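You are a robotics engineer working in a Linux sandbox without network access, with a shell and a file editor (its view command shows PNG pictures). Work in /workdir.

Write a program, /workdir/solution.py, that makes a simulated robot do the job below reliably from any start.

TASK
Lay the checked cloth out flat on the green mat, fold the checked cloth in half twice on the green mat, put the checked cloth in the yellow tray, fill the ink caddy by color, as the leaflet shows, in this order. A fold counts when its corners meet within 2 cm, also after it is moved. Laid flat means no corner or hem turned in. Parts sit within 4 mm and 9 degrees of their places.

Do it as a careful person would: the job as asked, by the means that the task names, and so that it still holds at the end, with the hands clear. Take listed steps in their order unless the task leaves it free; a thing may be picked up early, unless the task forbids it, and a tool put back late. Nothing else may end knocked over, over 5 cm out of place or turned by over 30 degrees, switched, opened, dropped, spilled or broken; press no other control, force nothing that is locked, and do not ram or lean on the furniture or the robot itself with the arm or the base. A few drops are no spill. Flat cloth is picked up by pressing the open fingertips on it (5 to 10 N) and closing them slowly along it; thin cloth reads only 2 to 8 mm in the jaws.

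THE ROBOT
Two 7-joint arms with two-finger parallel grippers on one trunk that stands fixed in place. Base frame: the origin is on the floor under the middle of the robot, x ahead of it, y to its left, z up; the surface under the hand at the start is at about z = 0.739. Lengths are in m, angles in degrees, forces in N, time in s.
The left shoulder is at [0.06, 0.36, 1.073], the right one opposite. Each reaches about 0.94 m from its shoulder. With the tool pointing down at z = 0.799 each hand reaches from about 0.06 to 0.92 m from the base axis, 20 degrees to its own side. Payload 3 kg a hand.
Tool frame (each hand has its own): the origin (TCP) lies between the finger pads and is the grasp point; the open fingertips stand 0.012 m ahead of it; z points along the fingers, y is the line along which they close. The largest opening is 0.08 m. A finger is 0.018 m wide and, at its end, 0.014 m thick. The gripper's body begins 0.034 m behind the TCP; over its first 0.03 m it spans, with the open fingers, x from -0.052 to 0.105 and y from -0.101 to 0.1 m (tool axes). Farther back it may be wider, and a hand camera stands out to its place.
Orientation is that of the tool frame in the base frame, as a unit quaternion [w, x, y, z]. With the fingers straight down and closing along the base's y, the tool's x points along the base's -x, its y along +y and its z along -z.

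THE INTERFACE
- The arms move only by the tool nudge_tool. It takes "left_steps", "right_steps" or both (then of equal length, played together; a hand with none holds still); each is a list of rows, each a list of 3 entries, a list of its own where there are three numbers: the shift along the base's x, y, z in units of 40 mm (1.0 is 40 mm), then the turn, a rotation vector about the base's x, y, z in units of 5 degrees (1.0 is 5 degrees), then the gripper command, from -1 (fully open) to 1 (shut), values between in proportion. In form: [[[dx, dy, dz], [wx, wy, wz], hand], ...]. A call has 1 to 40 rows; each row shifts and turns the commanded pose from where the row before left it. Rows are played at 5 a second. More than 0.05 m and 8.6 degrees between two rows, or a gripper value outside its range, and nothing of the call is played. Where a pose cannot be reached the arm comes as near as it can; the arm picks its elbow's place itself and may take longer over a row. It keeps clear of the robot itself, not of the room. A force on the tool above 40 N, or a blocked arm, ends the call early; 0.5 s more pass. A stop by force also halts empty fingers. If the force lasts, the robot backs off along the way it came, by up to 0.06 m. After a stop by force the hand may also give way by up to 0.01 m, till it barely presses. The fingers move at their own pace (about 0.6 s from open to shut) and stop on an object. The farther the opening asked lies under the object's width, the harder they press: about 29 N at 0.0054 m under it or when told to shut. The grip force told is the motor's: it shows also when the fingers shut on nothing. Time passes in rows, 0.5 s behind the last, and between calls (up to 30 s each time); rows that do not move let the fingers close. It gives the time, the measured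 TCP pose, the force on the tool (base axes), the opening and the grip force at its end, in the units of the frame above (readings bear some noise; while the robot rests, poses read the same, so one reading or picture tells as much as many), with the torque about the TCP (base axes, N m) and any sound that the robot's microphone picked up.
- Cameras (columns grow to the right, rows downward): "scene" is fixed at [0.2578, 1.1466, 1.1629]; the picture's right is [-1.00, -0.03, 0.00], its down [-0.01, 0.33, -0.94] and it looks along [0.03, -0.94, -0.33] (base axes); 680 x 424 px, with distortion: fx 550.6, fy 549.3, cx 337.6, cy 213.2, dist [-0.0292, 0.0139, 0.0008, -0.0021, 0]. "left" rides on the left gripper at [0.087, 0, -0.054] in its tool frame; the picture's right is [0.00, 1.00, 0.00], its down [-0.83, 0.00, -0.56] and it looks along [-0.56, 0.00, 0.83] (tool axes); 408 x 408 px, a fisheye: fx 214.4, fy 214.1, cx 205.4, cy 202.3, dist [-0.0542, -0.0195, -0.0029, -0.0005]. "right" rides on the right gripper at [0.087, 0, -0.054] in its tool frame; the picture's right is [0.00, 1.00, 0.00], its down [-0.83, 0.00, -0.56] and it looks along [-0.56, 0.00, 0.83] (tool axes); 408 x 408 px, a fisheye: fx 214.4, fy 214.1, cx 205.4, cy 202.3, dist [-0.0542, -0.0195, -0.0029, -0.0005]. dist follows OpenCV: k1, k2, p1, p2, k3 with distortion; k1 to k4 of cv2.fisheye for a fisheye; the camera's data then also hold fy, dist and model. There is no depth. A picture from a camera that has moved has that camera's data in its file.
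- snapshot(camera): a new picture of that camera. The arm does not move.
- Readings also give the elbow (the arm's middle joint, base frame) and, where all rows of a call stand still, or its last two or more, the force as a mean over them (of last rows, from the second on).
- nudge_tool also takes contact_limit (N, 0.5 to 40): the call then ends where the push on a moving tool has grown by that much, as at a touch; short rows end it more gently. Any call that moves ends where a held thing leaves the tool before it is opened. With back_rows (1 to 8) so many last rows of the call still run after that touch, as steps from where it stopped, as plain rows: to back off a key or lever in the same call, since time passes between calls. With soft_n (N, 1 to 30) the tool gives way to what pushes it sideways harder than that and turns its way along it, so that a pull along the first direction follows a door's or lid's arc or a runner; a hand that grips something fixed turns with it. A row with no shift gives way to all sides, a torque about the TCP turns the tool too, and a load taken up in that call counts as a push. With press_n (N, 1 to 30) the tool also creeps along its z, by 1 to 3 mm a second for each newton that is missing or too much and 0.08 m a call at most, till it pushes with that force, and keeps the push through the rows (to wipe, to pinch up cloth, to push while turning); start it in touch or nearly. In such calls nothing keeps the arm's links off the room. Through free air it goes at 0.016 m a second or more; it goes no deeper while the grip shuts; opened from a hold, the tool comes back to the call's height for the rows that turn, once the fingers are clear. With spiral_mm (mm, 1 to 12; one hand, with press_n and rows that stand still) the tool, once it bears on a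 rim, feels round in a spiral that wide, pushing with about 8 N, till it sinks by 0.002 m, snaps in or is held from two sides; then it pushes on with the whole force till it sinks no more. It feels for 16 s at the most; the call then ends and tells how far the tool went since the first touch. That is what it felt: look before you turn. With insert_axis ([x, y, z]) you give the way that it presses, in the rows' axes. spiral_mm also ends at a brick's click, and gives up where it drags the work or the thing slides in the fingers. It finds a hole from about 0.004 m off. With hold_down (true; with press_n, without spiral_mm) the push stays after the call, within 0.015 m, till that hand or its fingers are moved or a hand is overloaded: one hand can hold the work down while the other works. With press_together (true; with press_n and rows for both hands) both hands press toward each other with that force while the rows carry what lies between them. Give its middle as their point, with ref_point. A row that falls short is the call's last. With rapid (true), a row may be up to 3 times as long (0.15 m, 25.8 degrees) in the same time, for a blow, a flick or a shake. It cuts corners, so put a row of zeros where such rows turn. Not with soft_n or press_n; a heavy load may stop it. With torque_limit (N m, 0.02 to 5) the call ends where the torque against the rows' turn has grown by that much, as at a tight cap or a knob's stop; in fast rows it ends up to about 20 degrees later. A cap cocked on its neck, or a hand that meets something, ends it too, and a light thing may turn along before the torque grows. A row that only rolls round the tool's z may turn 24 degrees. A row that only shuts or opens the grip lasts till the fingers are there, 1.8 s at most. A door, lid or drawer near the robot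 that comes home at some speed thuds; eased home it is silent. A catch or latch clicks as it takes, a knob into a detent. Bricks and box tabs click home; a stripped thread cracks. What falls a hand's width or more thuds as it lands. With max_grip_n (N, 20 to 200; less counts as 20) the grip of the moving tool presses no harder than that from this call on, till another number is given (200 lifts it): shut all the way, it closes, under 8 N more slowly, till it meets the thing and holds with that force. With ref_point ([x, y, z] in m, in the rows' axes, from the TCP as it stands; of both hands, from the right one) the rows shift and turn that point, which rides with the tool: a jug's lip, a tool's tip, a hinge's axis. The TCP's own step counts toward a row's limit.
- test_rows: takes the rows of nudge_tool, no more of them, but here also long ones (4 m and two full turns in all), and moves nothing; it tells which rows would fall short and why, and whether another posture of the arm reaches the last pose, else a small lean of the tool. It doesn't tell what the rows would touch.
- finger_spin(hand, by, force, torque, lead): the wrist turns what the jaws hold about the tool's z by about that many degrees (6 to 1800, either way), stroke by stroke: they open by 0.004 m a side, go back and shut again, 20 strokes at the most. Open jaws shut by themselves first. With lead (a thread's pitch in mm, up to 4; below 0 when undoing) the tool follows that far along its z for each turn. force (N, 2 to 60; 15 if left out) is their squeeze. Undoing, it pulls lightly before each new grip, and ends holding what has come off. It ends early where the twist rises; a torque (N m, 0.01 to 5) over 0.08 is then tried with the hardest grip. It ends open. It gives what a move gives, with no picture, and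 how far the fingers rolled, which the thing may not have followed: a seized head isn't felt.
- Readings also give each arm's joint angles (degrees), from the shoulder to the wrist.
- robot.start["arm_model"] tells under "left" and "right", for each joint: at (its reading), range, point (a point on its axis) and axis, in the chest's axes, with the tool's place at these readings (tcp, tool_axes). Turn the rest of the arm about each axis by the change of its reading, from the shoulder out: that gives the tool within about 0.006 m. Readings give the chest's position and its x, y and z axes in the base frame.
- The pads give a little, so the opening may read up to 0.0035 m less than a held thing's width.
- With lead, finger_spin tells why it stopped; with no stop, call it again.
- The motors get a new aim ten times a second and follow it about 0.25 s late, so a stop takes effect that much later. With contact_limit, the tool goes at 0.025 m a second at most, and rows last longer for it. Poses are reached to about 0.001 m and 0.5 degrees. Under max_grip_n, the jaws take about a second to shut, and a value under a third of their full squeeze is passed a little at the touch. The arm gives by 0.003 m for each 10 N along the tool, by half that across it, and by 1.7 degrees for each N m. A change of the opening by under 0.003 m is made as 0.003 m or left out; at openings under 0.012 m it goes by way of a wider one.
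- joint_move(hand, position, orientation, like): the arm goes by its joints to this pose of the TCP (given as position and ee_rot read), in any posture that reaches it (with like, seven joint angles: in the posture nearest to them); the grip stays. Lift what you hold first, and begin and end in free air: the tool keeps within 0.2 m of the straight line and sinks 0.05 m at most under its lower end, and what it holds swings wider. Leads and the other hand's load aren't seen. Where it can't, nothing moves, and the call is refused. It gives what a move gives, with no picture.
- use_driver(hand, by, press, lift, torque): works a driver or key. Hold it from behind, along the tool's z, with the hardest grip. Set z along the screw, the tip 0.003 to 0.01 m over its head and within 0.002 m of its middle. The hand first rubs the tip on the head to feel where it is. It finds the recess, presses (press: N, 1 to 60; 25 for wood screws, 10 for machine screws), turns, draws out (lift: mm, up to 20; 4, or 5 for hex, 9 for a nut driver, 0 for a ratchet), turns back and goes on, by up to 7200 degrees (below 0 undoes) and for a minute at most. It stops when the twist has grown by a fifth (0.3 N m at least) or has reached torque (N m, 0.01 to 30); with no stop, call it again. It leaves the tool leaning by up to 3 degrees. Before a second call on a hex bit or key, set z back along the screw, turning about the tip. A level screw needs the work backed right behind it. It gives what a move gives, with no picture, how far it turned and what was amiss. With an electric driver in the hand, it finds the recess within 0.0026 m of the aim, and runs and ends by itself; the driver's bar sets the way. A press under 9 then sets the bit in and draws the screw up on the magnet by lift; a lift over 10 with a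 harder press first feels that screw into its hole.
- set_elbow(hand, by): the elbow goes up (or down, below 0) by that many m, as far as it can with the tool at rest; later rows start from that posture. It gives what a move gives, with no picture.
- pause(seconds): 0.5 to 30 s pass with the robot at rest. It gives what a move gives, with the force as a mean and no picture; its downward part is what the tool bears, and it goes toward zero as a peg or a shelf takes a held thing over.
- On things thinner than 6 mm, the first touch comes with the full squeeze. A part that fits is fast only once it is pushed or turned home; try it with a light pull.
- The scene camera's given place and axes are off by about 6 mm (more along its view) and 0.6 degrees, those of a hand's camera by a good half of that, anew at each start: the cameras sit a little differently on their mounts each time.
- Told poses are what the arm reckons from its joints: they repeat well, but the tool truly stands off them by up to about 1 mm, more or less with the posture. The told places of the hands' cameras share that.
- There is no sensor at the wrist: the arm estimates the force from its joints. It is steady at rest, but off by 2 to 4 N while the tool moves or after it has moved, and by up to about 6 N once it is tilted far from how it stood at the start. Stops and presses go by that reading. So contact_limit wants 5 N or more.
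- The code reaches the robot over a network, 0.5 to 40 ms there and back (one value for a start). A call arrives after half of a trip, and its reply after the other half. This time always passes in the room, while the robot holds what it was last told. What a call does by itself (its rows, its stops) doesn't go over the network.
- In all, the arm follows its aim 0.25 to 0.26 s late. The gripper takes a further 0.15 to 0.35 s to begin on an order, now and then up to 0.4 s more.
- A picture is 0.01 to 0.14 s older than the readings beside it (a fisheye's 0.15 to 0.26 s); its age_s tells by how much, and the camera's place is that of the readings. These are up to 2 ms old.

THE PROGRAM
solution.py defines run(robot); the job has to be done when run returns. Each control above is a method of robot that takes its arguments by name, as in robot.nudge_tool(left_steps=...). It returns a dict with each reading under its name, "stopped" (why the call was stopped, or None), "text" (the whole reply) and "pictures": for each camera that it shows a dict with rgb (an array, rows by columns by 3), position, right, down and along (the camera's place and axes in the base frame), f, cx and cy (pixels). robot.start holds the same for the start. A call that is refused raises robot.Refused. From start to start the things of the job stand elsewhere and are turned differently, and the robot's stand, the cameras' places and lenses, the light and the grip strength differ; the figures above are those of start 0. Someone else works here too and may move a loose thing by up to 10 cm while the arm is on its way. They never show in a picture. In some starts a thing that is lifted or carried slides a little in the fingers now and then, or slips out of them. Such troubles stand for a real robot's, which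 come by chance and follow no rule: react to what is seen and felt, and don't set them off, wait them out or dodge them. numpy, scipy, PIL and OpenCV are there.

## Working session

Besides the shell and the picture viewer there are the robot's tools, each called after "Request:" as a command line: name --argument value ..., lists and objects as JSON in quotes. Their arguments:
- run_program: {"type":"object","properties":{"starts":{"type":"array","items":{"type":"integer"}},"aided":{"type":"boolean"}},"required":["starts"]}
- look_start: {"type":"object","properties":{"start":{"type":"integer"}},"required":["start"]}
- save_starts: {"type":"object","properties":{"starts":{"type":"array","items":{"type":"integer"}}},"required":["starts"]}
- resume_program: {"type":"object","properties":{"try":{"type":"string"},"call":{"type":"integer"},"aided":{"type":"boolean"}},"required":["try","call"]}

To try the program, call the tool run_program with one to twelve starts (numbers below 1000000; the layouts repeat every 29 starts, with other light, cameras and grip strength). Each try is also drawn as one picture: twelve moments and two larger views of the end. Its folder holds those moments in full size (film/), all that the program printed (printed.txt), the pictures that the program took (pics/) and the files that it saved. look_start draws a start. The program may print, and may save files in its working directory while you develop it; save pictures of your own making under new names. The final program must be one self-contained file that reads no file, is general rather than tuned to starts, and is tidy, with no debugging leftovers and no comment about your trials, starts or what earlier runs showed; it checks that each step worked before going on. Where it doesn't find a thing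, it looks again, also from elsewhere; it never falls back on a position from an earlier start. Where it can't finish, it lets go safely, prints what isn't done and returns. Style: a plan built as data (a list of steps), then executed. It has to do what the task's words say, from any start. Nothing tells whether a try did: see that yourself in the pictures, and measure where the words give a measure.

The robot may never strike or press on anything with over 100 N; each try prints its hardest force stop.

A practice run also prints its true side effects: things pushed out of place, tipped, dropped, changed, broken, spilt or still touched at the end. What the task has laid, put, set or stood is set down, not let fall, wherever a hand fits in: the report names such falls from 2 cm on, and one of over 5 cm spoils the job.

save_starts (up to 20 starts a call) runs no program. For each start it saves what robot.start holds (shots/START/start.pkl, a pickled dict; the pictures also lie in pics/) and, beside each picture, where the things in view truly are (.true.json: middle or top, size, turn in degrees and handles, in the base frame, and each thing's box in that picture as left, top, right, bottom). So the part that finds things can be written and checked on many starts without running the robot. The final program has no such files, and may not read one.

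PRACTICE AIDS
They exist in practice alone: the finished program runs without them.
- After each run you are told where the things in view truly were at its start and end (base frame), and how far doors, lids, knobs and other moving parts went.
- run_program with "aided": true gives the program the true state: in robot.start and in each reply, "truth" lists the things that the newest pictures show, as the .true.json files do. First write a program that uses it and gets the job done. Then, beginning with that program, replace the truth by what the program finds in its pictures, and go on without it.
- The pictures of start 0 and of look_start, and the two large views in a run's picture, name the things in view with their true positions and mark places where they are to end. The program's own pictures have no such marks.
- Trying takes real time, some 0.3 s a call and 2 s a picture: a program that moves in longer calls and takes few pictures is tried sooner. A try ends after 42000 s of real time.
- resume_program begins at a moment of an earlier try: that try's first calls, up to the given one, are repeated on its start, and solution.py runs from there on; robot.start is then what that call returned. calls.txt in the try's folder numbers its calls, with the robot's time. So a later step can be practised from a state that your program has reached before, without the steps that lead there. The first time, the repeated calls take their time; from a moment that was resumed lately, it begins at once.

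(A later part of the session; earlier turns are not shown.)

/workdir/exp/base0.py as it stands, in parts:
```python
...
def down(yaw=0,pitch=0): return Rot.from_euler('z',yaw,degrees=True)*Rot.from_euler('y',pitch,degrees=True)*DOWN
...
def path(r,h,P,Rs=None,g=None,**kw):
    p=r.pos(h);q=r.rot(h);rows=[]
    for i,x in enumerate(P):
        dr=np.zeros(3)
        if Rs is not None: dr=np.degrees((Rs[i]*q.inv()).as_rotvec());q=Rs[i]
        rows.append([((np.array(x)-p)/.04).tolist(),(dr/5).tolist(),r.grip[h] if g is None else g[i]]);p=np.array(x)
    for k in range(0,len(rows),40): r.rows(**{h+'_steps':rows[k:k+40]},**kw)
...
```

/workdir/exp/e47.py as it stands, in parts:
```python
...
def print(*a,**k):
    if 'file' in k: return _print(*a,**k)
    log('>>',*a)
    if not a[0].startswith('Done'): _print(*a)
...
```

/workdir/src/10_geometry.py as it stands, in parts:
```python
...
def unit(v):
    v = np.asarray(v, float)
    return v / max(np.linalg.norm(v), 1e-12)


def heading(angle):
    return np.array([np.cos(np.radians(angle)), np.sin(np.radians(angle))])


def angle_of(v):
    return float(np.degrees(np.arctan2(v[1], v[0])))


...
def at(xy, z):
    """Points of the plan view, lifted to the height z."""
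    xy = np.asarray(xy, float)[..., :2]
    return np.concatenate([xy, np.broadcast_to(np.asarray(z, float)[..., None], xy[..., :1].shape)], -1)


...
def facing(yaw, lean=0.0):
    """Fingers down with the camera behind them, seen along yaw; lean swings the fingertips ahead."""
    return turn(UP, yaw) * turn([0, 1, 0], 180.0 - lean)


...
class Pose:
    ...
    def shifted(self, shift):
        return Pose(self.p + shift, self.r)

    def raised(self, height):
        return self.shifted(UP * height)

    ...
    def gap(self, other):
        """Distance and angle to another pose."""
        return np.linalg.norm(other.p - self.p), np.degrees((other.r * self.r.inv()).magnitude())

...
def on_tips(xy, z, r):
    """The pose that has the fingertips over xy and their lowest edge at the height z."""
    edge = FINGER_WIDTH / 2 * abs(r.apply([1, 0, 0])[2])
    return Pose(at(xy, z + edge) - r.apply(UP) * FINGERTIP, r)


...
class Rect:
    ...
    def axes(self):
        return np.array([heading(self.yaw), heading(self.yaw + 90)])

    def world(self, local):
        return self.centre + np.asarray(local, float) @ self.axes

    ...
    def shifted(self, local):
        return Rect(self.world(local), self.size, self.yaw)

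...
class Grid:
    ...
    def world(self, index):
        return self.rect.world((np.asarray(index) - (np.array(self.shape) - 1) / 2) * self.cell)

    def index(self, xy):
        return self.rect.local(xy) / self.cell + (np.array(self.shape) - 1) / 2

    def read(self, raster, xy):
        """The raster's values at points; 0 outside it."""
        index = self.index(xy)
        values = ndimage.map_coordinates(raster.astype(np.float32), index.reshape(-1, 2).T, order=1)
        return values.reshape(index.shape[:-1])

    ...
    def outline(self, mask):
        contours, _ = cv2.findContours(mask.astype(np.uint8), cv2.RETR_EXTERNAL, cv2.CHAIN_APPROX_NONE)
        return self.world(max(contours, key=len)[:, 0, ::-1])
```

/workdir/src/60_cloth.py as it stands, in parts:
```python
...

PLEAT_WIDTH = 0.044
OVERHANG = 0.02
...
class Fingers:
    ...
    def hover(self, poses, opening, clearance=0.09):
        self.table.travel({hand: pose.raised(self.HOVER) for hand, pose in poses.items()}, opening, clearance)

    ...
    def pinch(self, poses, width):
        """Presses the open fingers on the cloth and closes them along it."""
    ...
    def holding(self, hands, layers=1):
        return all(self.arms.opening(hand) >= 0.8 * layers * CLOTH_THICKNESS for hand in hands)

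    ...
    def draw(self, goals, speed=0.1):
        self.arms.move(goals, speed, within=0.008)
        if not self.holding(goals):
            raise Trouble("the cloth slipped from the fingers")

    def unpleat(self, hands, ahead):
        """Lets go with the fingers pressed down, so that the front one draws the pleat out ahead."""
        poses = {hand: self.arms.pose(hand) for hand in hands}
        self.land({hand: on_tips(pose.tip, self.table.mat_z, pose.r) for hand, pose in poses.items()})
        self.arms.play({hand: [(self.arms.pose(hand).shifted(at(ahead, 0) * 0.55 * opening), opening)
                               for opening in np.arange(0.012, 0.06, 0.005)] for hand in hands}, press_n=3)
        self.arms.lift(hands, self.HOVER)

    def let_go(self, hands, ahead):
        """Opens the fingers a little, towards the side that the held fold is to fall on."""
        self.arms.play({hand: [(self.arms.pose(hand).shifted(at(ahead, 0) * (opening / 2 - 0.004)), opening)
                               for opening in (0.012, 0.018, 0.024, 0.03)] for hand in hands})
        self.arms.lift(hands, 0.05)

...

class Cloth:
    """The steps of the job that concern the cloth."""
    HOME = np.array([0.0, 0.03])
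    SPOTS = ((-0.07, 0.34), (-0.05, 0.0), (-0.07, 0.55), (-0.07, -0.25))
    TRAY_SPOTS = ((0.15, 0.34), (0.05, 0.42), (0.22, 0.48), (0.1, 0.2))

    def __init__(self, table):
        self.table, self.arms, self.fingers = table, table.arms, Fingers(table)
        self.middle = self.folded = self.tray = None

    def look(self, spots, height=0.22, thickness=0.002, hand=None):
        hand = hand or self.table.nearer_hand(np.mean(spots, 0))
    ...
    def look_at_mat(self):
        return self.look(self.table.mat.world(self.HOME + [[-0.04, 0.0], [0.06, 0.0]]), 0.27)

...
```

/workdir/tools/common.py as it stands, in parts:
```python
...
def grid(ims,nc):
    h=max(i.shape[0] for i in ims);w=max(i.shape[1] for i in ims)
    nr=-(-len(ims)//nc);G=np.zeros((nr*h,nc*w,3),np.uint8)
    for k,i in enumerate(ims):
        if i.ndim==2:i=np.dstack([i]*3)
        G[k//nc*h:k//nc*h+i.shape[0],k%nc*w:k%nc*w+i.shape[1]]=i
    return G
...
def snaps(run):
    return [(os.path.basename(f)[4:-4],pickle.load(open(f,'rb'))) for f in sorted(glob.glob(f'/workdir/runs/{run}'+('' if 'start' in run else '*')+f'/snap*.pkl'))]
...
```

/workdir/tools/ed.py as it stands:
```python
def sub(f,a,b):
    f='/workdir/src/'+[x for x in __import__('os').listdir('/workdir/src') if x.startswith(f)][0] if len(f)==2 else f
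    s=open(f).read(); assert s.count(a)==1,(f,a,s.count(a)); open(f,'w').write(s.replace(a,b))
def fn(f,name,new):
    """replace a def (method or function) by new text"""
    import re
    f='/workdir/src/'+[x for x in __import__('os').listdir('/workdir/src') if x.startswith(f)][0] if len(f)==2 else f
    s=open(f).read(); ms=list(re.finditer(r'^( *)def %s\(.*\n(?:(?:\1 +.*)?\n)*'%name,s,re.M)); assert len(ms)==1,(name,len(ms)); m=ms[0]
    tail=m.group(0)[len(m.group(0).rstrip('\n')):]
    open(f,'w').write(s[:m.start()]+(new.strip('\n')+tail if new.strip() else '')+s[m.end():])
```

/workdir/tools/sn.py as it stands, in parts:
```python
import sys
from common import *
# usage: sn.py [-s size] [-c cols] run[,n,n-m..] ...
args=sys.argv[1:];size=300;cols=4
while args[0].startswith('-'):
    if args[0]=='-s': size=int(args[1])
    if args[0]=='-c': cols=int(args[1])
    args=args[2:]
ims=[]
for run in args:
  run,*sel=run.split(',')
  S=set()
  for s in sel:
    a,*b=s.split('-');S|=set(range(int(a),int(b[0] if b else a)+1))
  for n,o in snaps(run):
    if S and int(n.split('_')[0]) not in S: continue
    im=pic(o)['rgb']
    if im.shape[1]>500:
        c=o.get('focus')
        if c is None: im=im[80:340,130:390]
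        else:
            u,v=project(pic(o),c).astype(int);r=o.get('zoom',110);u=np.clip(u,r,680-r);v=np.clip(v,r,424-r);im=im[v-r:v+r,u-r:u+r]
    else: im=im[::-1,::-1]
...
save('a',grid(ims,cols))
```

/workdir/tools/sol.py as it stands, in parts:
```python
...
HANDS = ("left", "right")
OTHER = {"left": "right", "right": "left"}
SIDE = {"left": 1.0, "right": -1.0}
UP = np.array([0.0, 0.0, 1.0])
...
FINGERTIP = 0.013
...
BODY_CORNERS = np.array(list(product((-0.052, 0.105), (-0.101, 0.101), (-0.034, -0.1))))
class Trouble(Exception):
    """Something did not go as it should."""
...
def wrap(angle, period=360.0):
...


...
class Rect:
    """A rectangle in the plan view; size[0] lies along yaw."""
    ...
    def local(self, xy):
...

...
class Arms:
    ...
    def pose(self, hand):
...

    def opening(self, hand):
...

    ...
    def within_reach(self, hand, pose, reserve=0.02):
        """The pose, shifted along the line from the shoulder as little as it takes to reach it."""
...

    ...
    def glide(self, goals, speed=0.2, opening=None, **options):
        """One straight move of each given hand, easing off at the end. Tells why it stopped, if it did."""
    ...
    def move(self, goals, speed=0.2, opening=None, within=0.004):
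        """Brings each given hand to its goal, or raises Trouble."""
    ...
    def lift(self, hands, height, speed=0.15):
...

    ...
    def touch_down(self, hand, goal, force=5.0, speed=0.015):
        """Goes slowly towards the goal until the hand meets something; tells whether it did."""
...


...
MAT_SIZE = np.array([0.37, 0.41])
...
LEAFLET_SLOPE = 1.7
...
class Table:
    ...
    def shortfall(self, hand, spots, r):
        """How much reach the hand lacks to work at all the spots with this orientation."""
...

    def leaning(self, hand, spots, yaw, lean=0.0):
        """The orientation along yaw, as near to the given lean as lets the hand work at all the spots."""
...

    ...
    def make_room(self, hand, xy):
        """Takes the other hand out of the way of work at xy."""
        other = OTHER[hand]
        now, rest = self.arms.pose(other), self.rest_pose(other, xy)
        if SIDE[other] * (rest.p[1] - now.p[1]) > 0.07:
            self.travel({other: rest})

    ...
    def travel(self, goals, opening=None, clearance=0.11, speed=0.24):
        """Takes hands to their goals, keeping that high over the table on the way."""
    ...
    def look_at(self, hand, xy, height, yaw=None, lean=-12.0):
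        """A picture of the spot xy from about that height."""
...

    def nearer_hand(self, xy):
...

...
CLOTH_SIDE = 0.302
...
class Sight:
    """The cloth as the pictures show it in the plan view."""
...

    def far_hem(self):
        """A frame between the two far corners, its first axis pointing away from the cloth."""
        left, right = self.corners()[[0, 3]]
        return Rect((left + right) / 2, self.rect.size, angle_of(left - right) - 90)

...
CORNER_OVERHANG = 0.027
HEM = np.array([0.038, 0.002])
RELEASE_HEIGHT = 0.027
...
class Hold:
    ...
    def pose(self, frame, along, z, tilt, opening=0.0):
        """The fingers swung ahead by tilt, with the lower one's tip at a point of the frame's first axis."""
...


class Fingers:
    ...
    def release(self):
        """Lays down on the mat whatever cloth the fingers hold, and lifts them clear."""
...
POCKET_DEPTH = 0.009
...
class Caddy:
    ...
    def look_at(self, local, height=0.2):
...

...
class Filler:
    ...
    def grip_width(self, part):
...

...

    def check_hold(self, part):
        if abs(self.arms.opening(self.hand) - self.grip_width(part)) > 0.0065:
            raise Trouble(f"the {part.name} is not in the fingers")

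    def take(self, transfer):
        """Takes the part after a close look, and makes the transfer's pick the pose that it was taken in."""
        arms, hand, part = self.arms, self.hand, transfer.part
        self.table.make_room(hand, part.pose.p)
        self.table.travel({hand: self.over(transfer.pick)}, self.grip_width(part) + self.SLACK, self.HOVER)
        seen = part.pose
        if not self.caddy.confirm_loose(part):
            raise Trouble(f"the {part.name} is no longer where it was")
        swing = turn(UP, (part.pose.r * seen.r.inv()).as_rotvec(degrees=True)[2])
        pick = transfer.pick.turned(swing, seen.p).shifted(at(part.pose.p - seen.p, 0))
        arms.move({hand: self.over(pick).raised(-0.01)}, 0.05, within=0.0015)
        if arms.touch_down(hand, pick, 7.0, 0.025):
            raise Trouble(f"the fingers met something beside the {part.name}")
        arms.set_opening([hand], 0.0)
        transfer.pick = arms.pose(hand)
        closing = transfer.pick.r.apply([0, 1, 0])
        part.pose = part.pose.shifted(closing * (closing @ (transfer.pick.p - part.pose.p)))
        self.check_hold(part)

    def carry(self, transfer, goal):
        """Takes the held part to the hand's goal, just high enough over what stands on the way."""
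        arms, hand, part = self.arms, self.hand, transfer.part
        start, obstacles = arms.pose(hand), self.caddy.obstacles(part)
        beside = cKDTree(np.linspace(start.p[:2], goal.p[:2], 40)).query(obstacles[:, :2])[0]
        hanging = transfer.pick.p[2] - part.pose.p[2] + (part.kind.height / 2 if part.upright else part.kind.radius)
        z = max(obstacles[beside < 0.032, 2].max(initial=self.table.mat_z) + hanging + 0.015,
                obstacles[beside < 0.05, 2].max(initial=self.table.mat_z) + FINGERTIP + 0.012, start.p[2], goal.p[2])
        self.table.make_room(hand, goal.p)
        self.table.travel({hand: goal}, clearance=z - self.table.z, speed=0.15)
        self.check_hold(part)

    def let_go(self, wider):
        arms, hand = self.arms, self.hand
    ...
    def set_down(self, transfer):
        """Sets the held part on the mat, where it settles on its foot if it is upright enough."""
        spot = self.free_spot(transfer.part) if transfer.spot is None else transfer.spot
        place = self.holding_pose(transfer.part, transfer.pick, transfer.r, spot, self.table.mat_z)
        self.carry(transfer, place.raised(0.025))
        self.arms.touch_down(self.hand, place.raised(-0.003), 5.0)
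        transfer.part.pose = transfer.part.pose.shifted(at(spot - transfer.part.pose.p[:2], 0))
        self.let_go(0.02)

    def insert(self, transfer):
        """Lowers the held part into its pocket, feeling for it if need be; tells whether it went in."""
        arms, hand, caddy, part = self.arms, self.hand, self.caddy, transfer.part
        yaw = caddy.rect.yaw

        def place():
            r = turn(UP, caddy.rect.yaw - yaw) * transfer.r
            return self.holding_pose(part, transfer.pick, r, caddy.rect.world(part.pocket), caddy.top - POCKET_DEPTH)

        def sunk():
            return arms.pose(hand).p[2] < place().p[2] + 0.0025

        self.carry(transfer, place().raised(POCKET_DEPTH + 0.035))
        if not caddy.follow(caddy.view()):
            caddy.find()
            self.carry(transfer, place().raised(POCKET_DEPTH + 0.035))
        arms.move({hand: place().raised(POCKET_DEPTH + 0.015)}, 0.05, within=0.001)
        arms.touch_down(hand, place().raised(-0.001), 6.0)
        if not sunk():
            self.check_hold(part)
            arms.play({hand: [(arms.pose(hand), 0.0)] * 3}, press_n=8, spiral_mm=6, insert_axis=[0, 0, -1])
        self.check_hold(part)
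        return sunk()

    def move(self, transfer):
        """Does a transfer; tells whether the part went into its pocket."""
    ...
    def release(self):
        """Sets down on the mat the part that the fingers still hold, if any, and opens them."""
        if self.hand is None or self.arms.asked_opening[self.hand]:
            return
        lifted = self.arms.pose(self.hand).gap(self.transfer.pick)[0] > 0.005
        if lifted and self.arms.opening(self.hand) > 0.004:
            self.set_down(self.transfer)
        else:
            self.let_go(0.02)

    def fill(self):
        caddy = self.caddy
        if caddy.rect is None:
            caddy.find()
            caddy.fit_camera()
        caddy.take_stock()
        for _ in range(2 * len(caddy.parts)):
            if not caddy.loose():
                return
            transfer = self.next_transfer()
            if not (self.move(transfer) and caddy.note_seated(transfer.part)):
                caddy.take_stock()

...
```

```bash
cd /workdir; sed -n '/mount/,$p' runs/119_start213/log.txt | cut -c1-130 | grep -v "survey" | tail -n 75 | grep -v "seated.*cad" | head -50; grep "insert" runs/119_start213/moves.txt | grep "touch_down\|spiral" | sed -E 's/array//g' | cut -d' ' -f1,3- | cut -c1-200 | sed -E "s/\{[^}]*\}//" | cut -c1-150
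```

```text
mount [ 1.1  3.5 -0.5 -1.7  1.2 -0.8]
327 c196 caddy [100,-325] 0.49
388 c227 caddy [100,-325] 0.49
393 c233 #71 parts [1,-1,0] [1,0,0] [0,0,0] [1,-1,0] [0,0,0] [0,0,0] [0,0,0] [-1,-1,0] [-1,1,0]
405 c235 #72 pink refill True [1,1,0] 0.80 0.57 yaw 139 lean 0
426 c248 #75 blue refill True [1,-1,0] 0.60 0.59 yaw -56 lean 7
447 c262 #78 yellow refill True [3,1,0] 0.63 0.72 yaw 4 lean -0
466 c276 #81 pink dauber False [-8,-64,0] -0.72 -0.02 yaw 4 lean 0
>> Trouble: the pink dauber is no longer where it was
469 c279 caddy [100,-326] 0.48
476 c287 caddy [100,-326] 0.47
491 c305 #93 parts [1,-1,0] [1,-1,0] [0,0,0] [1,-1,0] [0,-2,0] [0,-1,0]
497 c307 #94 yellow dauber True [1,0,0] 0.71 0.70 yaw 4 lean 0
   !! 515.8 fill.move.insert the right tool went since the first touch: [-0.0026, 0.0006, -0.0094] | stopped in row 3 (right hand)
522 c322 #97 pink dauber True [2,-1,0] 0.90 0.62 yaw -41 lean 0
   !! 551.5 fill.move.insert the right tool went since the first touch: [-0.005, 0.0068, -0.0027]
    set down
565 c341 caddy [95,-322] 0.47
581 c359 #107 parts [1,0,0] [1,-1,0] [1,0,0] [1,-2,0] [1,-1,0]
586 c361 #108 pink dauber True [3,0,0] 0.85 0.65 yaw 5 lean -0
   !! 602.4 fill.move.insert the right tool went since the first touch: [-0.0002, 0.001, -0.0089] | stopped in row 3 (right hand):
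608 c376 #111 blue dauber True [0,0,0] 0.68 0.71 yaw 5 lean 0
   !! 638.8 fill.move.insert the right tool went since the first touch: [-0.0056, -0.0011, -0.003]
646 c392 #114 pink cube True [1,0,0] 0.83 0.77 yaw -13 lean 0
666 c406 #117 blue cube True [2,1,0] 0.80 0.82 yaw 43 lean 0
   !! 683.6 fill.move.insert the right tool went since the first touch: [0.0011, 0.0009, -0.0084] | stopped in row 3 (right hand):
691 c421 #120 yellow cube True [1,1,0] 0.82 0.86 yaw 139 lean 7
713 c435 caddy [92,-323] 0.39
>> Done: fill the ink caddy by colour
>> Done: take the hands clear
420.3 move.insert.touch_down.glide  ('right', 9, ([ 0.6755, -0.1085,  0.788 ]), ([ 0.6762, -0.1084,  0.7891]), '0.2', 0.0216, 21.9, [-1.4, -0.7, 4.6],
441.2 move.insert.touch_down.glide  ('right', 9, ([ 0.6824, -0.2162,  0.7888]), ([ 0.6817, -0.2162,  0.79  ]), '0.1', 0.0216, 22.4, [0.1, -0.8, 3.0], 
460.9 move.insert.touch_down.glide  ('right', 9, ([ 0.6776, -0.1628,  0.7884]), ([ 0.678 , -0.1623,  0.7894]), '0.1', 0.0216, 22.3, [-1.2, -1.1, 2.0],
510.3 move.insert.touch_down.glide  ('right', 9, ([ 0.629 , -0.1666,  0.7983]), ([ 0.6292, -0.1668,  0.8084]), '0.3', 0.0213, 22.3, [-0.9, 0.0, 1.0], 
515.8 attempt.fill.move.insert  ('right', 3, ([ 0.6292, -0.1668,  0.8084]), ([ 0.6268, -0.166 ,  0.7989]), '0.6', 0.0213, 22.4, [-0.6, 1.2, 3.2
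534.6 move.insert.touch_down.glide  ('right', 9, ([ 0.6241, -0.1123,  0.7971]), ([ 0.6243, -0.1121,  0.807 ]), '0.4', 0.0213, 22.2, [-0.2, -0.6, 0.5],
551.5 attempt.fill.move.insert  ('right', 3, ([ 0.6243, -0.1121,  0.807 ]), ([ 0.6194, -0.1055,  0.8042]), '2.3', 0.0213, 21.9, [-6.2, -3.6, 8.
598.4 move.insert.touch_down.glide  ('right', 9, ([ 0.6189, -0.1104,  0.7978]), ([ 0.6189, -0.1105,  0.8079]), '0.2', 0.0213, 21.9, [-0.8, 0.2, 1.1], 
602.4 attempt.fill.move.insert  ('right', 3, ([ 0.6189, -0.1105,  0.8079]), ([ 0.6187, -0.1094,  0.7988]), '0.3', 0.0213, 22.0, [0.2, -0.5, 2.5
621.3 move.insert.touch_down.glide  ('right', 9, ([ 0.6281, -0.2158,  0.7989]), ([ 0.6286, -0.215 ,  0.8085]), '0.5', 0.0213, 22.4, [-0.4, -1.4, 2.9],
638.8 attempt.fill.move.insert  ('right', 3, ([ 0.6286, -0.215 ,  0.8085]), ([ 0.6225, -0.2165,  0.7965]), '1.0', 0.0213, 22.1, [-1.7, -1.4, 8.
660.5 move.insert.touch_down.glide  ('right', 9, ([ 0.5604, -0.1139,  0.7842]), ([ 0.5613, -0.1139,  0.7854]), '0.3', 0.0324, 21.8, [-1.1, -0.7, 4.4],
680.5 move.insert.touch_down.glide  ('right', 9, ([ 0.5694, -0.2223,  0.7836]), ([ 0.5699, -0.2216,  0.7936]), '0.4', 0.0324, 21.8, [0.0, -0.9, 1.2], 
683.6 attempt.fill.move.insert  ('right', 3, ([ 0.5699, -0.2216,  0.7936]), ([ 0.5714, -0.221 ,  0.785 ]), '1.0', 0.0324, 21.8, [-0.9, -1.2, 1.
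707.0 move.insert.touch_down.glide  ('right', 9, ([ 0.5638, -0.1691,  0.7861]), ([ 0.5634, -0.1682,  0.7872]), '0.3', 0.0324, 21.9, [0.1, -0.6, 1.4], 
```

```bash
cd /workdir; sed -n '/^mount/,$p' runs/119_start208/log.txt | cut -c1-170 | grep -v "seated.*True\|caddy" | head -36; sed -n '/^mount/,$p' runs/119_start217/log.txt | cut -c1-170 | grep -v "seated.*True\|caddy" | head -14
```

```text
mount [-3.3 -1.7  8.8 -2.1 -2.6  1.6]
361 c210 #57 parts [1,0,0] [0,0,0] [0,1,0] [0,0,0] [1,0,0] [0,-1,0] [0,0,0] [0,1,0] [0,1,0]
367 c212 #58 pink refill True [1,0,0] 0.78 0.66 yaw -6 lean 0
386 c225 #61 yellow refill True [1,-1,0] 0.51 0.65 yaw -81 lean -50
    set down
436 c264 #74 parts [2,0,0] [0,1,0] [0,0,0] [1,0,0] [0,0,0] [0,0,0] [1,0,0] [0,0,0]
444 c266 #75 yellow refill True [1,0,0] 0.60 0.66 yaw -6 lean 0
   !! 452.6 travel.move.glide stopped in row 6 (right hand): the held thing left the tool; the commanded pose is now the measured one
>> Trouble: the yellow refill is not in the fingers
489 c311 #91 parts [1,0,0] [0,1,0] [1,0,0] [1,0,0] [0,0,0] [1,0,0] [0,1,0] [0,0,0]
497 c313 #92 yellow refill True [2,0,0] 0.69 0.67 yaw -21 lean -0
518 c327 #95 blue refill True [1,0,0] 0.27 0.62 yaw 84 lean -50
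    set down
557 c360 #106 parts [2,1,0] [1,0,0] [1,0,0] [0,0,0] [0,0,0] [1,1,0] [0,0,0]
564 c362 #107 blue refill True [1,0,0] 0.38 0.66 yaw -7 lean 0
>> Trouble: the blue refill is not in the fingers
>> Trouble: the blue refill is not in the fingers
    seated yellow refill False [-2,4] 0.35 cad 0.61
   !! 679.2 travel.move.glide stopped in row 6 (right hand): the held thing left the tool; the commanded pose is now the measured one
    seated blue refill False [-2,1] 0.24 cad 0.59
765 c447 #140 parts NONE [1,0,0] [0,1,0] [0,-1,0] [0,1,0] [0,1,0] [-1,1,0]
>> Trouble: the blue refill is not to be seen
820 c477 #152 parts [-1,-1,0] tilt 90/90 [1,0,0] [1,0,0] [0,0,0] [0,0,0] [1,1,0] [1,0,0]
829 c479 #153 blue refill True [0,0,0] tilt 90/90 0.53 0.66 yaw -8 lean 14
    set down
869 c512 #164 parts [2,1,0] [1,0,0] [0,0,0] [0,-1,0] [1,0,0] [1,1,0] [0,0,0]
876 c514 #165 blue refill True [1,1,0] 0.42 0.65 yaw -6 lean 0
899 c528 #168 pink dauber True [0,1,0] 0.91 0.67 yaw 113 lean 7
922 c542 #171 blue dauber True [0,0,0] 0.77 0.73 yaw 144 lean 21
   !! 943.9 fill.move.insert the right tool went since the first touch: [0.0023, -0.0004, -0.0088] | stopped in row 3 (right hand): it sank
950 c560 #174 yellow dauber True [1,-1,0] 0.79 0.73 yaw -6 lean -30
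    set down
989 c593 #185 parts [1,1,0] [1,0,0] [1,0,0] [0,0,0]
993 c595 #186 yellow dauber True [1,1,0] 0.86 0.68 yaw -6 lean -0
1015 c610 #189 pink cube True [1,0,0] 0.86 0.74 yaw 34 lean -14
   !! 1034.6 fill.move.insert the right tool went since the first touch: [0.0, 0.0002, -0.0088] | stopped in row 3 (right hand): it sank and
mount [ 1.9 -0.2  5.1 -2.3  0.7 -2.4]
331 c199 #57 parts [0,0,0] [0,-1,0] [0,0,0] [0,-1,0] [0,0,0] [0,-1,0] [0,-1,-1] [0,-1,-1] [-1,-1,-2] tilt 0/4
337 c201 #58 blue refill True [1,0,0] 0.44 0.73 yaw 7 lean 0
357 c215 #61 pink refill True [0,-1,0] 0.79 0.66 yaw 22 lean -0
377 c229 #64 yellow refill True [1,0,0] 0.72 0.67 yaw 82 lean 0
   !! 387.3 travel.move.glide stopped in row 14 (right hand): the held thing left the tool; the commanded pose is now the measured one
>> Trouble: the yellow refill is not in the fingers
419 c269 #78 parts [1,0,0] [0,0,0] [0,0,0] [0,0,0] [-1,0,-1] [0,-1,-1] [-1,0,-2] tilt 0/4
424 c271 #79 yellow refill True [2,0,0] 0.32 0.67 yaw 6 lean 0
442 c285 #82 pink dauber True [1,1,0] 0.91 0.72 yaw 6 lean -0
462 c300 #85 blue dauber True [0,-1,0] 0.71 0.77 yaw 6 lean -0
480 c314 #88 yellow dauber True [1,0,0] 0.85 0.70 yaw 7 lean -0
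   !! 502.9 fill.move.insert the right tool went since the first touch: [-0.0022, -0.0046, -0.0083] | stopped in row 3 (right hand): it san
508 c329 #91 yellow cube True [1,-1,-1] 0.87 0.82 yaw 9 lean 0
```

```bash
cd /workdir; sed -n '/^564/,/^829/p' runs/119_start208/log.txt | cut -c1-170 ; awk '$1>563 && $1<690' runs/119_start208/moves.txt | sed -E 's/array//g' | cut -d' ' -f1,3- | cut -c1-190 | grep -v look_from | head -30; cd tools; python3 sn.py -s 300 -c 5 119_start208,107-113,116-118
```

```text
564 c362 #107 blue refill True [1,0,0] 0.38 0.66 yaw -7 lean 0
>> Trouble: the blue refill is not in the fingers
>> Trouble: the blue refill is not in the fingers
587 c377 caddy [98,-325] 0.60
    seated pink refill True [2,2] 0.38 cad 0.60
    seated yellow refill True [-1,4] 0.41 cad 0.60
594 c385 caddy [98,-326] 0.61
    seated pink refill True [2,3] 0.37 cad 0.61
    seated yellow refill False [-2,4] 0.35 cad 0.61
   !! 679.2 travel.move.glide stopped in row 6 (right hand): the held thing left the tool; the commanded pose is now the measured one
760 c441 caddy [98,-325] 0.59
    seated pink refill True [1,1] 0.46 cad 0.59
    seated yellow refill True [1,-1] 0.53 cad 0.59
    seated blue refill False [-2,1] 0.24 cad 0.59
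765 c447 #140 parts NONE [1,0,0] [0,1,0] [0,-1,0] [0,1,0] [0,1,0] [-1,1,0]
>> Trouble: the blue refill is not to be seen
799 c451 caddy [98,-325] 0.61
    seated pink refill True [1,1] 0.51 cad 0.61
    seated yellow refill True [1,-1] 0.59 cad 0.61
806 c459 caddy [98,-325] 0.62
    seated pink refill True [2,1] 0.48 cad 0.62
    seated yellow refill True [1,0] 0.59 cad 0.62
820 c477 #152 parts [-1,-1,0] tilt 90/90 [1,0,0] [1,0,0] [0,0,0] [0,0,0] [1,1,0] [1,0,0]
829 c479 #153 blue refill True [0,0,0] tilt 90/90 0.53 0.66 yaw -8 lean 14
563.7 take.travel.move.glide {} ('right', 11, ([ 0.5109, -0.0991,  0.8396]), ([ 0.5102, -0.0983,  0.8397]), '0.3', 0.036, 0.2, [-0.3, 0.6, -0.3], [22.0, 18.7, 7.6, 133.2, -5.6, 28.3, 40.8]) 
564.9 move.take.move.glide {} ('right', 2, ([ 0.51  , -0.0999,  0.8296]), ([ 0.5096, -0.0997,  0.8295]), '0.3', 0.036, 0.0, [-0.4, 0.9, 0.1], [22.1, 20.0, 7.4, 133.3, -6.0, 26.9, 40.9]) []
567.8 move.take.touch_down.glide {'contact_limit': 7.0} ('right', 12, ([ 0.51  , -0.0999,  0.7706]), ([ 0.5105, -0.0995,  0.7703]), '0.5', 0.036, 0.1, [0.5, 1.3, 0.4], [23.2, 28.9, 5.7, 131.
569.1 fill.move.take.set_opening {} ('right', 1, ([ 0.5105, -0.0995,  0.7703]), ([ 0.51  , -0.1002,  0.7703]), '0.4', 0.0212, 34.0, [0.4, 0.9, 0.2], [22.6, 28.9, 6.2, 131.4, -7.3, 20.1, 41.0
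570.7 carry.travel.move.glide {} ('right', 5, ([ 0.51  , -0.1002,  0.8563]), ([ 0.5103, -0.1003,  0.8562]), '0.2', 0.0137, 34.0, [-0.1, 0.5, -1.4], [20.6, 16.4, 8.9, 133.5, -3.9, 30.4, 38.6]
573.8 carry.travel.move.glide {} ('right', 13, ([ 0.5602, -0.4056,  0.8563]), ([ 0.5599, -0.4051,  0.8566]), '0.5', 0.0137, 33.8, [0.0, 1.4, 0.1], [-3.4, 13.9, -1.7, 137.4, -0.1, 28.4, 1.3])
575.2 carry.travel.move.glide {} ('right', 4, ([ 0.5602, -0.4056,  0.8254]), ([ 0.5603, -0.4057,  0.8253]), '0.3', 0.0137, 33.9, [-0.5, 0.7, -0.4], [-4.0, 18.5, -1.1, 136.7, 1.2, 24.8, -0.1]
576.5 carry.travel.move.glide {} ('right', 4, ([ 0.5603, -0.4057,  0.8563]), ([ 0.56  , -0.4054,  0.8567]), '0.0', 0.0137, 34.3, [-0.9, 1.4, -1.3], [-3.9, 14.0, -1.3, 137.0, 1.0, 29.1, 0.2])
579.7 carry.travel.move.glide {} ('right', 13, ([ 0.5095, -0.0993,  0.8563]), ([ 0.5106, -0.0993,  0.8568]), '0.1', 0.0137, 33.5, [0.2, 0.4, -1.9], [21.1, 16.4, 8.5, 133.5, -4.6, 30.3, 39.6]
581.2 carry.travel.move.glide {} ('right', 5, ([ 0.5095, -0.0993,  0.7954]), ([ 0.5099, -0.0989,  0.8004]), '0.4', 0.0137, 34.4, [-2.9, -0.5, 15.1], [22.6, 24.4, 6.7, 132.6, -7.2, 23.0, 41.6
582.0 carry.travel.move.glide {} ('right', 1, ([ 0.5095, -0.0993,  0.7954]), ([ 0.5102, -0.0987,  0.8004]), '0.5', 0.0137, 33.9, [-4.1, 0.2, 23.1], [22.7, 24.5, 6.6, 132.4, -7.0, 23.3, 41.9]
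582.7 carry.travel.move.glide {} ('right', 1, ([ 0.5095, -0.0993,  0.7954]), ([ 0.5106, -0.0986,  0.7993]), '0.3', 0.0137, 34.0, [-5.0, -1.3, 32.6], [22.6, 24.7, 6.6, 132.3, -7.2, 23.3, 41.5
```

View /workdir/v/a.png

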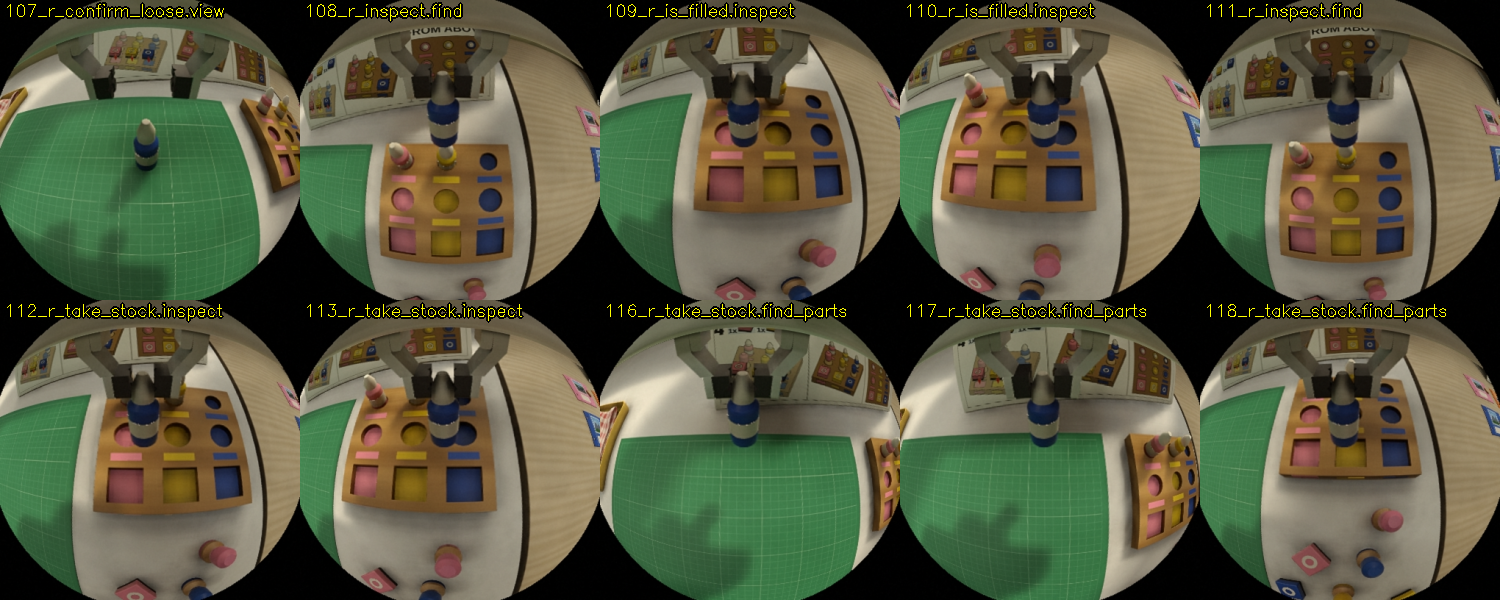

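```bash
cd /workdir && python3 - <<'EOF'
import sys; sys.path.insert(0,'tools')
from ed import *
sub('60','HEM = np.array([0.038, 0.002])','HEM = np.array([0.037, 0.002])')
fn('80','check_hold','''
    def holds(self, part):
        return abs(self.arms.opening(self.hand) - self.grip_width(part)) < 0.0065

    def check_hold(self, part):
        if not self.holds(part):
            raise Trouble(f"the {part.name} is not in the fingers as it should be")
''')
fn('80','carry','''
    def carry(self, transfer, goal):
        """Takes the held part to the hand's goal, just high enough over what stands on the way, even if it has slid down."""
        arms, hand, part = self.arms, self.hand, transfer.part
        start, obstacles = arms.pose(hand), self.caddy.obstacles(part)
        beside = cKDTree(np.linspace(start.p[:2], goal.p[:2], 40)).query(obstacles[:, :2])[0]
        hanging = transfer.pick.p[2] - part.pose.p[2] + (part.kind.height / 2 if part.upright else part.kind.radius)
        z = max(obstacles[beside < 0.032, 2].max(initial=self.table.mat_z) + hanging + 0.015,
                obstacles[beside < 0.05, 2].max(initial=self.table.mat_z) + FINGERTIP + 0.012, goal.p[2])
        self.table.make_room(hand, goal.p)
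        arms.lift([hand], max(z - start.p[2], 0.0))
        self.table.travel({hand: goal}, clearance=z - self.table.z + (0.0 if self.holds(part) else 0.02), speed=0.15)
''')
sub('80','''        self.carry(transfer, place.raised(0.025))
        self.arms.touch_down(self.hand, place.raised(-0.003), 5.0)
        transfer.part.pose = transfer.part.pose.shifted(at(spot - transfer.part.pose.p[:2], 0))
''','''        self.carry(transfer, place.raised(0.035))
        if self.arms.opening(self.hand) > 0.002:
            self.arms.touch_down(self.hand, place.raised(-0.003), 5.0)
            transfer.part.pose = transfer.part.pose.shifted(at(spot - transfer.part.pose.p[:2], 0))
''')
sub('80','''        arms.move({hand: place().raised(POCKET_DEPTH + 0.015)}, 0.05, within=0.001)
''','''        self.check_hold(part)
        arms.move({hand: place().raised(POCKET_DEPTH + 0.018)}, 0.05, within=0.001)
''')
sub('80','''        if lifted and self.arms.opening(self.hand) > 0.004:''','''        if lifted and self.arms.opening(self.hand) > 0.002:''')
sub('80','''        caddy = self.caddy
        if caddy.rect is None:''','''        caddy = self.caddy
        self.release()
        if caddy.rect is None:''')
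EOF
cat src/10_geometry.py | grep -n "def \|^class " | cut -c1-110 | tr '\n' ';'; sed -n '/^def facing/,/^$/p' src/10_geometry.py
```

```text
3:def unit(v):;8:def heading(angle):;12:def angle_of(v):;16:def wrap(angle, period=360.0):;20:def left_of(v):;24:def at(xy, z):;30:def turn(axis, angle):;34:def facing(yaw, lean=0.0):;40:class Pose:;44:    def shifted(self, shift):;47:    def raised(self, height):;50:    def turned(self, swing, pivot):;53:    def towards(self, other, share):;57:    def gap(self, other):;62:    def yaw(self):;66:    def tip(self):;70:def on_tips(xy, z, r):;77:class Rect:;84:    def axes(self):;87:    def world(self, local):;90:    def local(self, xy):;93:    def shifted(self, local):;96:    def corners(self):;99:    def inset(self, xy):;103:    def seen_along(self, yaw):;109:    def around(points):;114:    def along(outline):;118:        def varied(v):;124:class Grid:;127:    def __init__(self, rect, cell):;132:    def world(self, index):;135:    def index(self, xy):;138:    def read(self, raster, xy):;144:    def disc(self, radius):;148:    def grown(self, mask, radius):;153:    def closed(self, mask, radius):;156:    def opened(self, mask, radius):;159:    def area(self, mask):;162:    def patches(self, mask, least_area):;168:    def outline(self, mask):;def facing(yaw, lean=0.0):
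    """Fingers down with the camera behind them, seen along yaw; lean swings the fingertips ahead."""
    return turn(UP, yaw) * turn([0, 1, 0], 180.0 - lean)
```

```bash
cd /workdir/tools; cat > tc.py <<'EOF'
import sys
from common import *
import sol
for run in sys.argv[1:]:
  run,*sel=run.split(',');T={}
  for n,o in snaps(run):
    for t in o.get('truth') or []: T[t['name']]=t
    if '_s_' not in n or (sel and n.split('_')[0].lstrip('0') not in sel): continue
    m=T['green mat'];R=sol.Rect(np.array(m['top'][:2]),0,sol.wrap(m['yaw'],90));c=np.array(T['checked cloth']['own_corners'])
    print(n,(np.c_[R.local(c),c[:,2]-m['top'][2]]*1000).round().astype(int).tolist())
EOF
python3 tc.py 118_start4,22,25,27,29,33 108_start4,14,19,21,23; python3 sn.py -s 375 -c 4 118_start4,22,25,27,28,29,35,36
```

```text
022_s_pat [[-11, -132, 1], [2, -124, 8], [5, 166, 6], [0, 164, 1]]
025_s_slide [[-223, 31, -23], [-229, 20, 0], [62, 34, 6], [59, 40, 1]]
027_s_take_overhang [[-230, 37, 19], [-218, 16, 39], [50, 33, 6], [48, 38, 1]]
029_s_fold_again [[79, 43, 20], [81, 25, 1], [53, 33, 6], [49, 38, 1]]
033_s_slide [[-219, -13, 18], [-227, 0, -15], [-209, 11, 2], [-201, 9, -1]]
014_s_pat [[8, -122, 1], [20, -108, 9], [-9, 181, 8], [12, 171, 1]]
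019_s_slide [[-223, 25, -25], [-226, 17, -1], [66, 41, 8], [57, 21, 1]]
021_s_take_overhang [[-230, 30, 22], [-206, 23, 45], [59, 41, 7], [51, 21, 1]]
023_s_fold_again [[79, 34, 25], [78, 27, 1], [62, 42, 4], [55, 21, 1]]
```

View /workdir/v/a.png

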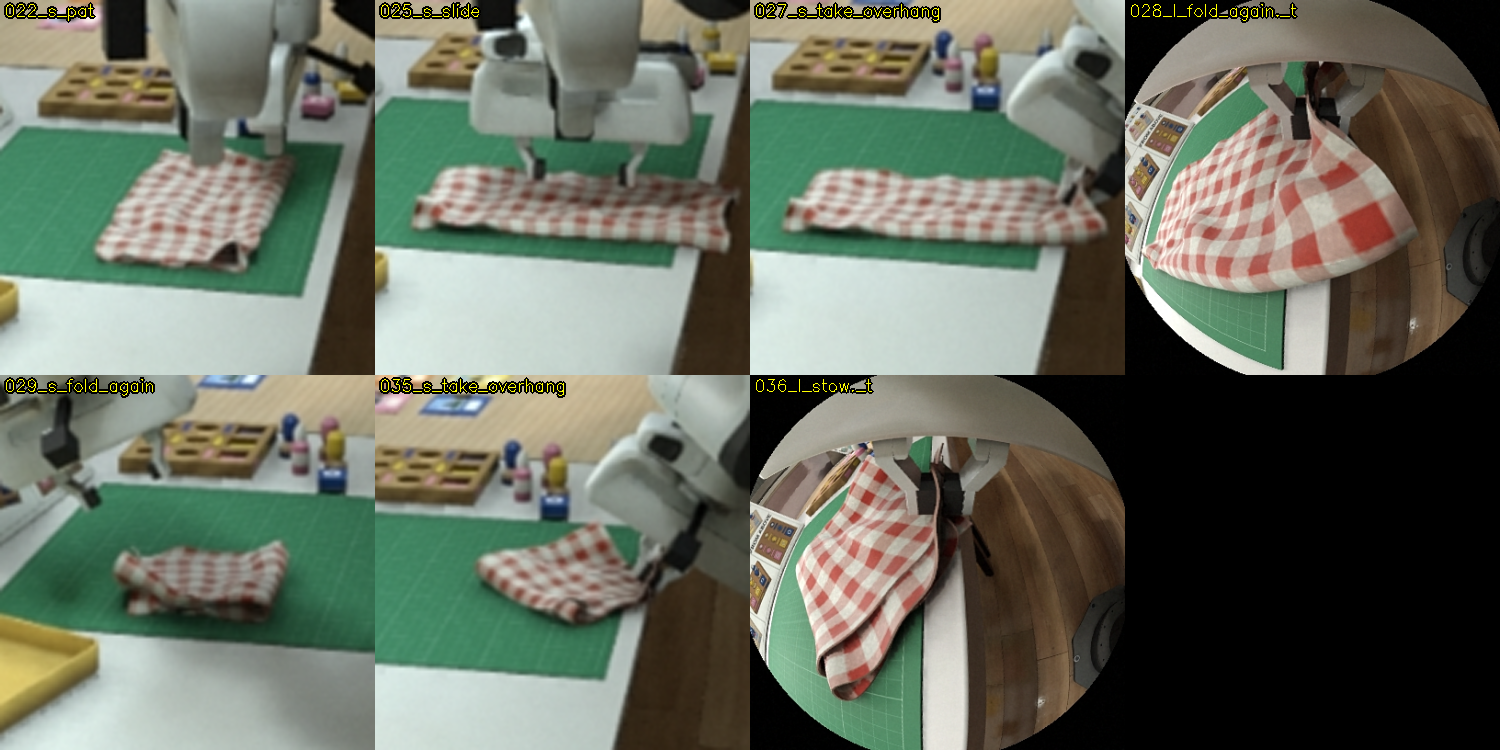

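```bash
cd /workdir && python3 - <<'EOF'
import sys; sys.path.insert(0,'tools')
from ed import *
s=open('src/60_cloth.py').read()
i=s.index('class Cloth:')
open('src/60_cloth.py','w').write(s[:i].rstrip('\n')+'\n')
open('src/66_steps.py','w').write('\n\n'+s[i:])
sub('66','''    HOME = np.array([0.0, 0.03])
''','')
s=open('src/66_steps.py').read().replace('self.HOME','HOME');open('src/66_steps.py','w').write(s)
sub('60','PLEAT_WIDTH = 0.044','HOME = np.array([0.0, 0.03])\nPLEAT_WIDTH = 0.044')
open('src/63_heap.py','w').write('''

class Spreader:
    """Passes a crumpled cloth from hand to hand until it hangs by two neighbouring corners, and lays it on the mat."""

    def __init__(self, fingers):
        self.fingers, self.table, self.arms = fingers, fingers.table, fingers.arms

    def is_clear(self, hand, pose):
        """Whether the gripper keeps off the leaflet, the things to the right of the mat and the other hand."""
        table, other = self.table, self.arms.pose(OTHER[hand])
        corners = pose.p + pose.r.apply(BODY_CORNERS)
        (x, y), z = table.mat.local(corners).T, corners[:, 2] - table.z
        return ((x - z / LEAFLET_SLOPE).max() < MAT_SIZE[0] / 2 and not np.any((y < -0.21) & (z < 0.07))
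                and (self.arms.asked_opening[OTHER[hand]] or pose.gap(other)[0] > 0.17))

    def grips(self, hand, sight, tips, width):
        """The poses in which the hand can pinch the cloth just inside of one of the tips, in their order."""
        table = self.table
        for tip in tips:
            inward = sight.inward(tip)
            spot = tip + (width / 2 + 0.016) * inward
            for swing in (0, 20, -20, 40, -40, 60, -60, 180):
                r = table.leaning(hand, [spot], angle_of(inward) + 90 * SIDE[hand] + swing)
                pose = on_tips(spot, table.mat_z, r)
                if table.mat.local(tip)[0] > table.edge and not table.shortfall(hand, [spot], r) and self.is_clear(hand, pose):
                    yield pose

    def take_tip(self, hand, spot, yaw, away_from=None):
        """Looks at the spot and pinches the cloth as far as it can from a point, or else from the cloth's middle."""
        table, fingers = self.table, self.fingers
        for width in (0.056, 0.074):
            sight = Sight(table, [table.look_at(hand, spot, 0.25, table.mat.yaw + yaw)], 0.008)
            distances = np.linalg.norm(sight.outline - (sight.middle if away_from is None else away_from), axis=1)
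            pose = next(self.grips(hand, sight, sight.outline[np.argsort(-distances)[::5]], width), None)
            if pose:
                fingers.hover({hand: pose}, width, 0.13)
                fingers.pinch({hand: pose}, width)
                if fingers.holding([hand]):
                    return
        raise Trouble("the fingers get no hold of the cloth")

    def lay(self, spots, heights, yaws):
        """Lays the hanging cloth down trailing, each hand going through its spots at those heights."""
        table, paths = self.table, {}
        for hand, local in spots.items():
            way = at(table.mat.world(local), 0) + np.outer(table.mat_z + np.array(heights), UP)
            r = table.leaning(hand, way[:, :2], table.mat.yaw + yaws[hand])
            paths[hand] = [self.arms.within_reach(hand, on_tips(point, point[2], r), 0.005)
                           for point in (*np.linspace(way[0], way[1], 18, endpoint=False), *np.linspace(way[1], way[2], 6))]
        self.fingers.draw({hand: path[0] for hand, path in paths.items()}, 0.15)
        self.fingers.carry(paths)

    def trail(self, hand):
        """Lets the cloth hang from one hand and lays it across the mat, so that its lowest tip points to the other hand."""
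        self.arms.lift([hand], 0.2)
        self.table.make_room(hand, self.table.mat.world([0.0, 0.09 - 0.24 * SIDE[hand]]))
        self.lay({hand: [[-0.05, 0.09 + y * SIDE[hand]] for y in (-0.24, 0.14, 0.2)]}, (0.42, 0.05, 0.02), {hand: 0})

    def stretch(self):
        """Lifts the cloth with both hands, draws it taut and lays it down; gives the distance between the hands."""
        table, arms, mat = self.table, self.arms, self.table.mat
        yaws = {hand: -20 * SIDE[hand] for hand in HANDS}

        def span():
            return np.linalg.norm(arms.pose("left").tip - arms.pose("right").tip)

        def apart(distance):
            return {hand: on_tips(mat.world([0.0, 0.06 + SIDE[hand] * distance / 2]), table.mat_z + 0.3, facing(mat.yaw + yaws[hand]))
                    for hand in HANDS}

        arms.lift(HANDS, 0.1)
        self.fingers.draw(apart(max(span() - 0.03, 0.17)), 0.15)
        arms.glide(apart(1.4 * CLOTH_SIDE), 0.025, contact_limit=6)
        taut = span()
        self.lay({hand: [[x, 0.05 + SIDE[hand] * (taut - 0.012) / 2] for x in (0.12, -0.09, -0.14)] for hand in HANDS},
                 (0.27, 0.05, 0.015), yaws)
        return taut

    def spread(self, sight):
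        table, fingers, arms, mat = self.table, self.fingers, self.arms, self.table.mat
        hand = table.nearer_hand(sight.middle)
        self.take_tip(hand, sight.middle, 0)
        for _ in range(5):
            self.trail(hand)
            held = arms.pose(hand)
            self.take_tip(OTHER[hand], mat.world([-0.05, 0.09 - 0.17 * SIDE[hand]]), 0, held.p[:2])
            if held.gap(arms.pose(OTHER[hand]))[0] > 0.23 and not any(fingers.holding([h], 3.6) for h in HANDS):
                break
            fingers.let_go([hand], mat.axes[1] * SIDE[hand])
            hand = OTHER[hand]
        else:
            raise Trouble("the cloth does not open out")
        for _ in range(3):
            if self.stretch() < 0.27:
                break
            fingers.let_go([hand], -mat.axes[0])
            self.take_tip(hand, mat.world([0.03, 0.05 + 0.08 * SIDE[hand]]), -45 * SIDE[hand], mat.world([-1.0, 0.05]))
        for hand in HANDS:
            fingers.unpleat([hand], heading(mat.yaw + 70 * SIDE[hand]))
''')
sub('50','''    def far_hem(self):''','''    def inward(self, tip):
        """The direction that leads into the cloth from a point of its outline."""
        xy = self.grid.xy[self.mask]
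        return unit(xy[np.linalg.norm(xy - tip, axis=1) < 0.045].mean(0) - tip)

    def far_hem(self):''')
sub('40','''        """Takes the other hand out of the way of work at xy."""''','''        """Takes the other hand out of the way of work at xy, unless it holds something."""''')
sub('40','''        if SIDE[other] * (rest.p[1] - now.p[1]) > 0.07:''','''        if self.arms.asked_opening[other] and SIDE[other] * (rest.p[1] - now.p[1]) > 0.07:''')
EOF
grep -n "def at" -A5 src/10_geometry.py; grep -n "def on_tips" -A6 src/10_geometry.py; grep -h "meet the other" runs/09[4-9]*/moves.txt runs/10*/moves.txt | sed -E 's/array//g' | cut -c1-330 | head -5
```

```text
24:def at(xy, z):
25-    """Points of the plan view, lifted to the height z."""
26-    xy = np.asarray(xy, float)[..., :2]
27-    return np.concatenate([xy, np.broadcast_to(np.asarray(z, float)[..., None], xy[..., :1].shape)], -1)
28-
29-
70:def on_tips(xy, z, r):
71-    """The pose that has the fingertips over xy and their lowest edge at the height z."""
72-    edge = FINGER_WIDTH / 2 * abs(r.apply([1, 0, 0])[2])
73-    return Pose(at(xy, z + edge) - r.apply(UP) * FINGERTIP, r)
74-
75-
76-@dataclass
374.1 461 release.lift.move.glide {} ('left', 6, ([ 0.6953, -0.1067,  0.9251]), ([ 0.6961, -0.105 ,  0.8889]), '0.9', 0.0117, 0.1, [-1.4, 5.5, -2.2], [18.9, 47.9, 20.6, 84.9, -21.8, 27.7, 4.6]) ['left hand out of reach, approached as far as the arm can: row 4 (row 4: the arm would meet the other arm; short by 0.023 m and 0.0 deg
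374.8 461 release.lift.move.glide {} ('left', 4, ([ 0.6953, -0.1067,  0.9251]), ([ 0.6956, -0.1052,  0.8892]), '0.7', 0.0117, 0.1, [-1.8, 6.2, -2.3], [18.9, 47.8, 20.6, 85.0, -21.8, 27.7, 4.6]) ['left hand out of reach, approached as far as the arm can: row 1 (row 1: the arm would meet the other arm; short by 0.008 m and 0.0 deg
375.5 462 release.lift.move.glide {} ('left', 4, ([ 0.6953, -0.1067,  0.9251]), ([ 0.6957, -0.1049,  0.8894]), '0.7', 0.0117, 0.1, [-1.1, 5.9, -1.9], [18.9, 47.8, 20.6, 85.1, -21.8, 27.7, 4.6]) ['left hand out of reach, approached as far as the arm can: row 1 (row 1: the arm would meet the other arm; short by 0.009 m and 0.0 deg
300.3 127 stretch.travel.move.glide {} ('left', 27, ([ 0.5001, -0.158 ,  0.8768]), ([ 0.4898, -0.1122,  0.8878]), '0.5', 0.0125, 0.1, [1.1, 2.6, -1.0], [8.3, 37.8, 43.9, 105.4, -33.3, 50.7, 76.5]) ('right', 27, ([ 0.7902, -0.1191,  0.8768]), ([ 0.7865, -0.111 ,  0.881 ]), '11.2', 0.0799, 0.0, [0.8, -0.2, -1.0], [5.6, 55.7, 21.7,
301.2 128 stretch.travel.move.glide {} ('left', 4, ([ 0.5001, -0.158 ,  0.8768]), ([ 0.4907, -0.1147,  0.887 ]), '0.2', 0.0125, 0.0, [0.5, 0.7, -0.8], [8.7, 38.3, 43.8, 104.8, -33.5, 50.8, 76.1]) ('right', 4, ([ 0.7902, -0.1191,  0.8768]), ([ 0.7879, -0.1129,  0.8802]), '8.4', 0.0799, 0.1, [-0.4, -1.3, -1.3], [5.0, 55.5, 22.1, 6
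```

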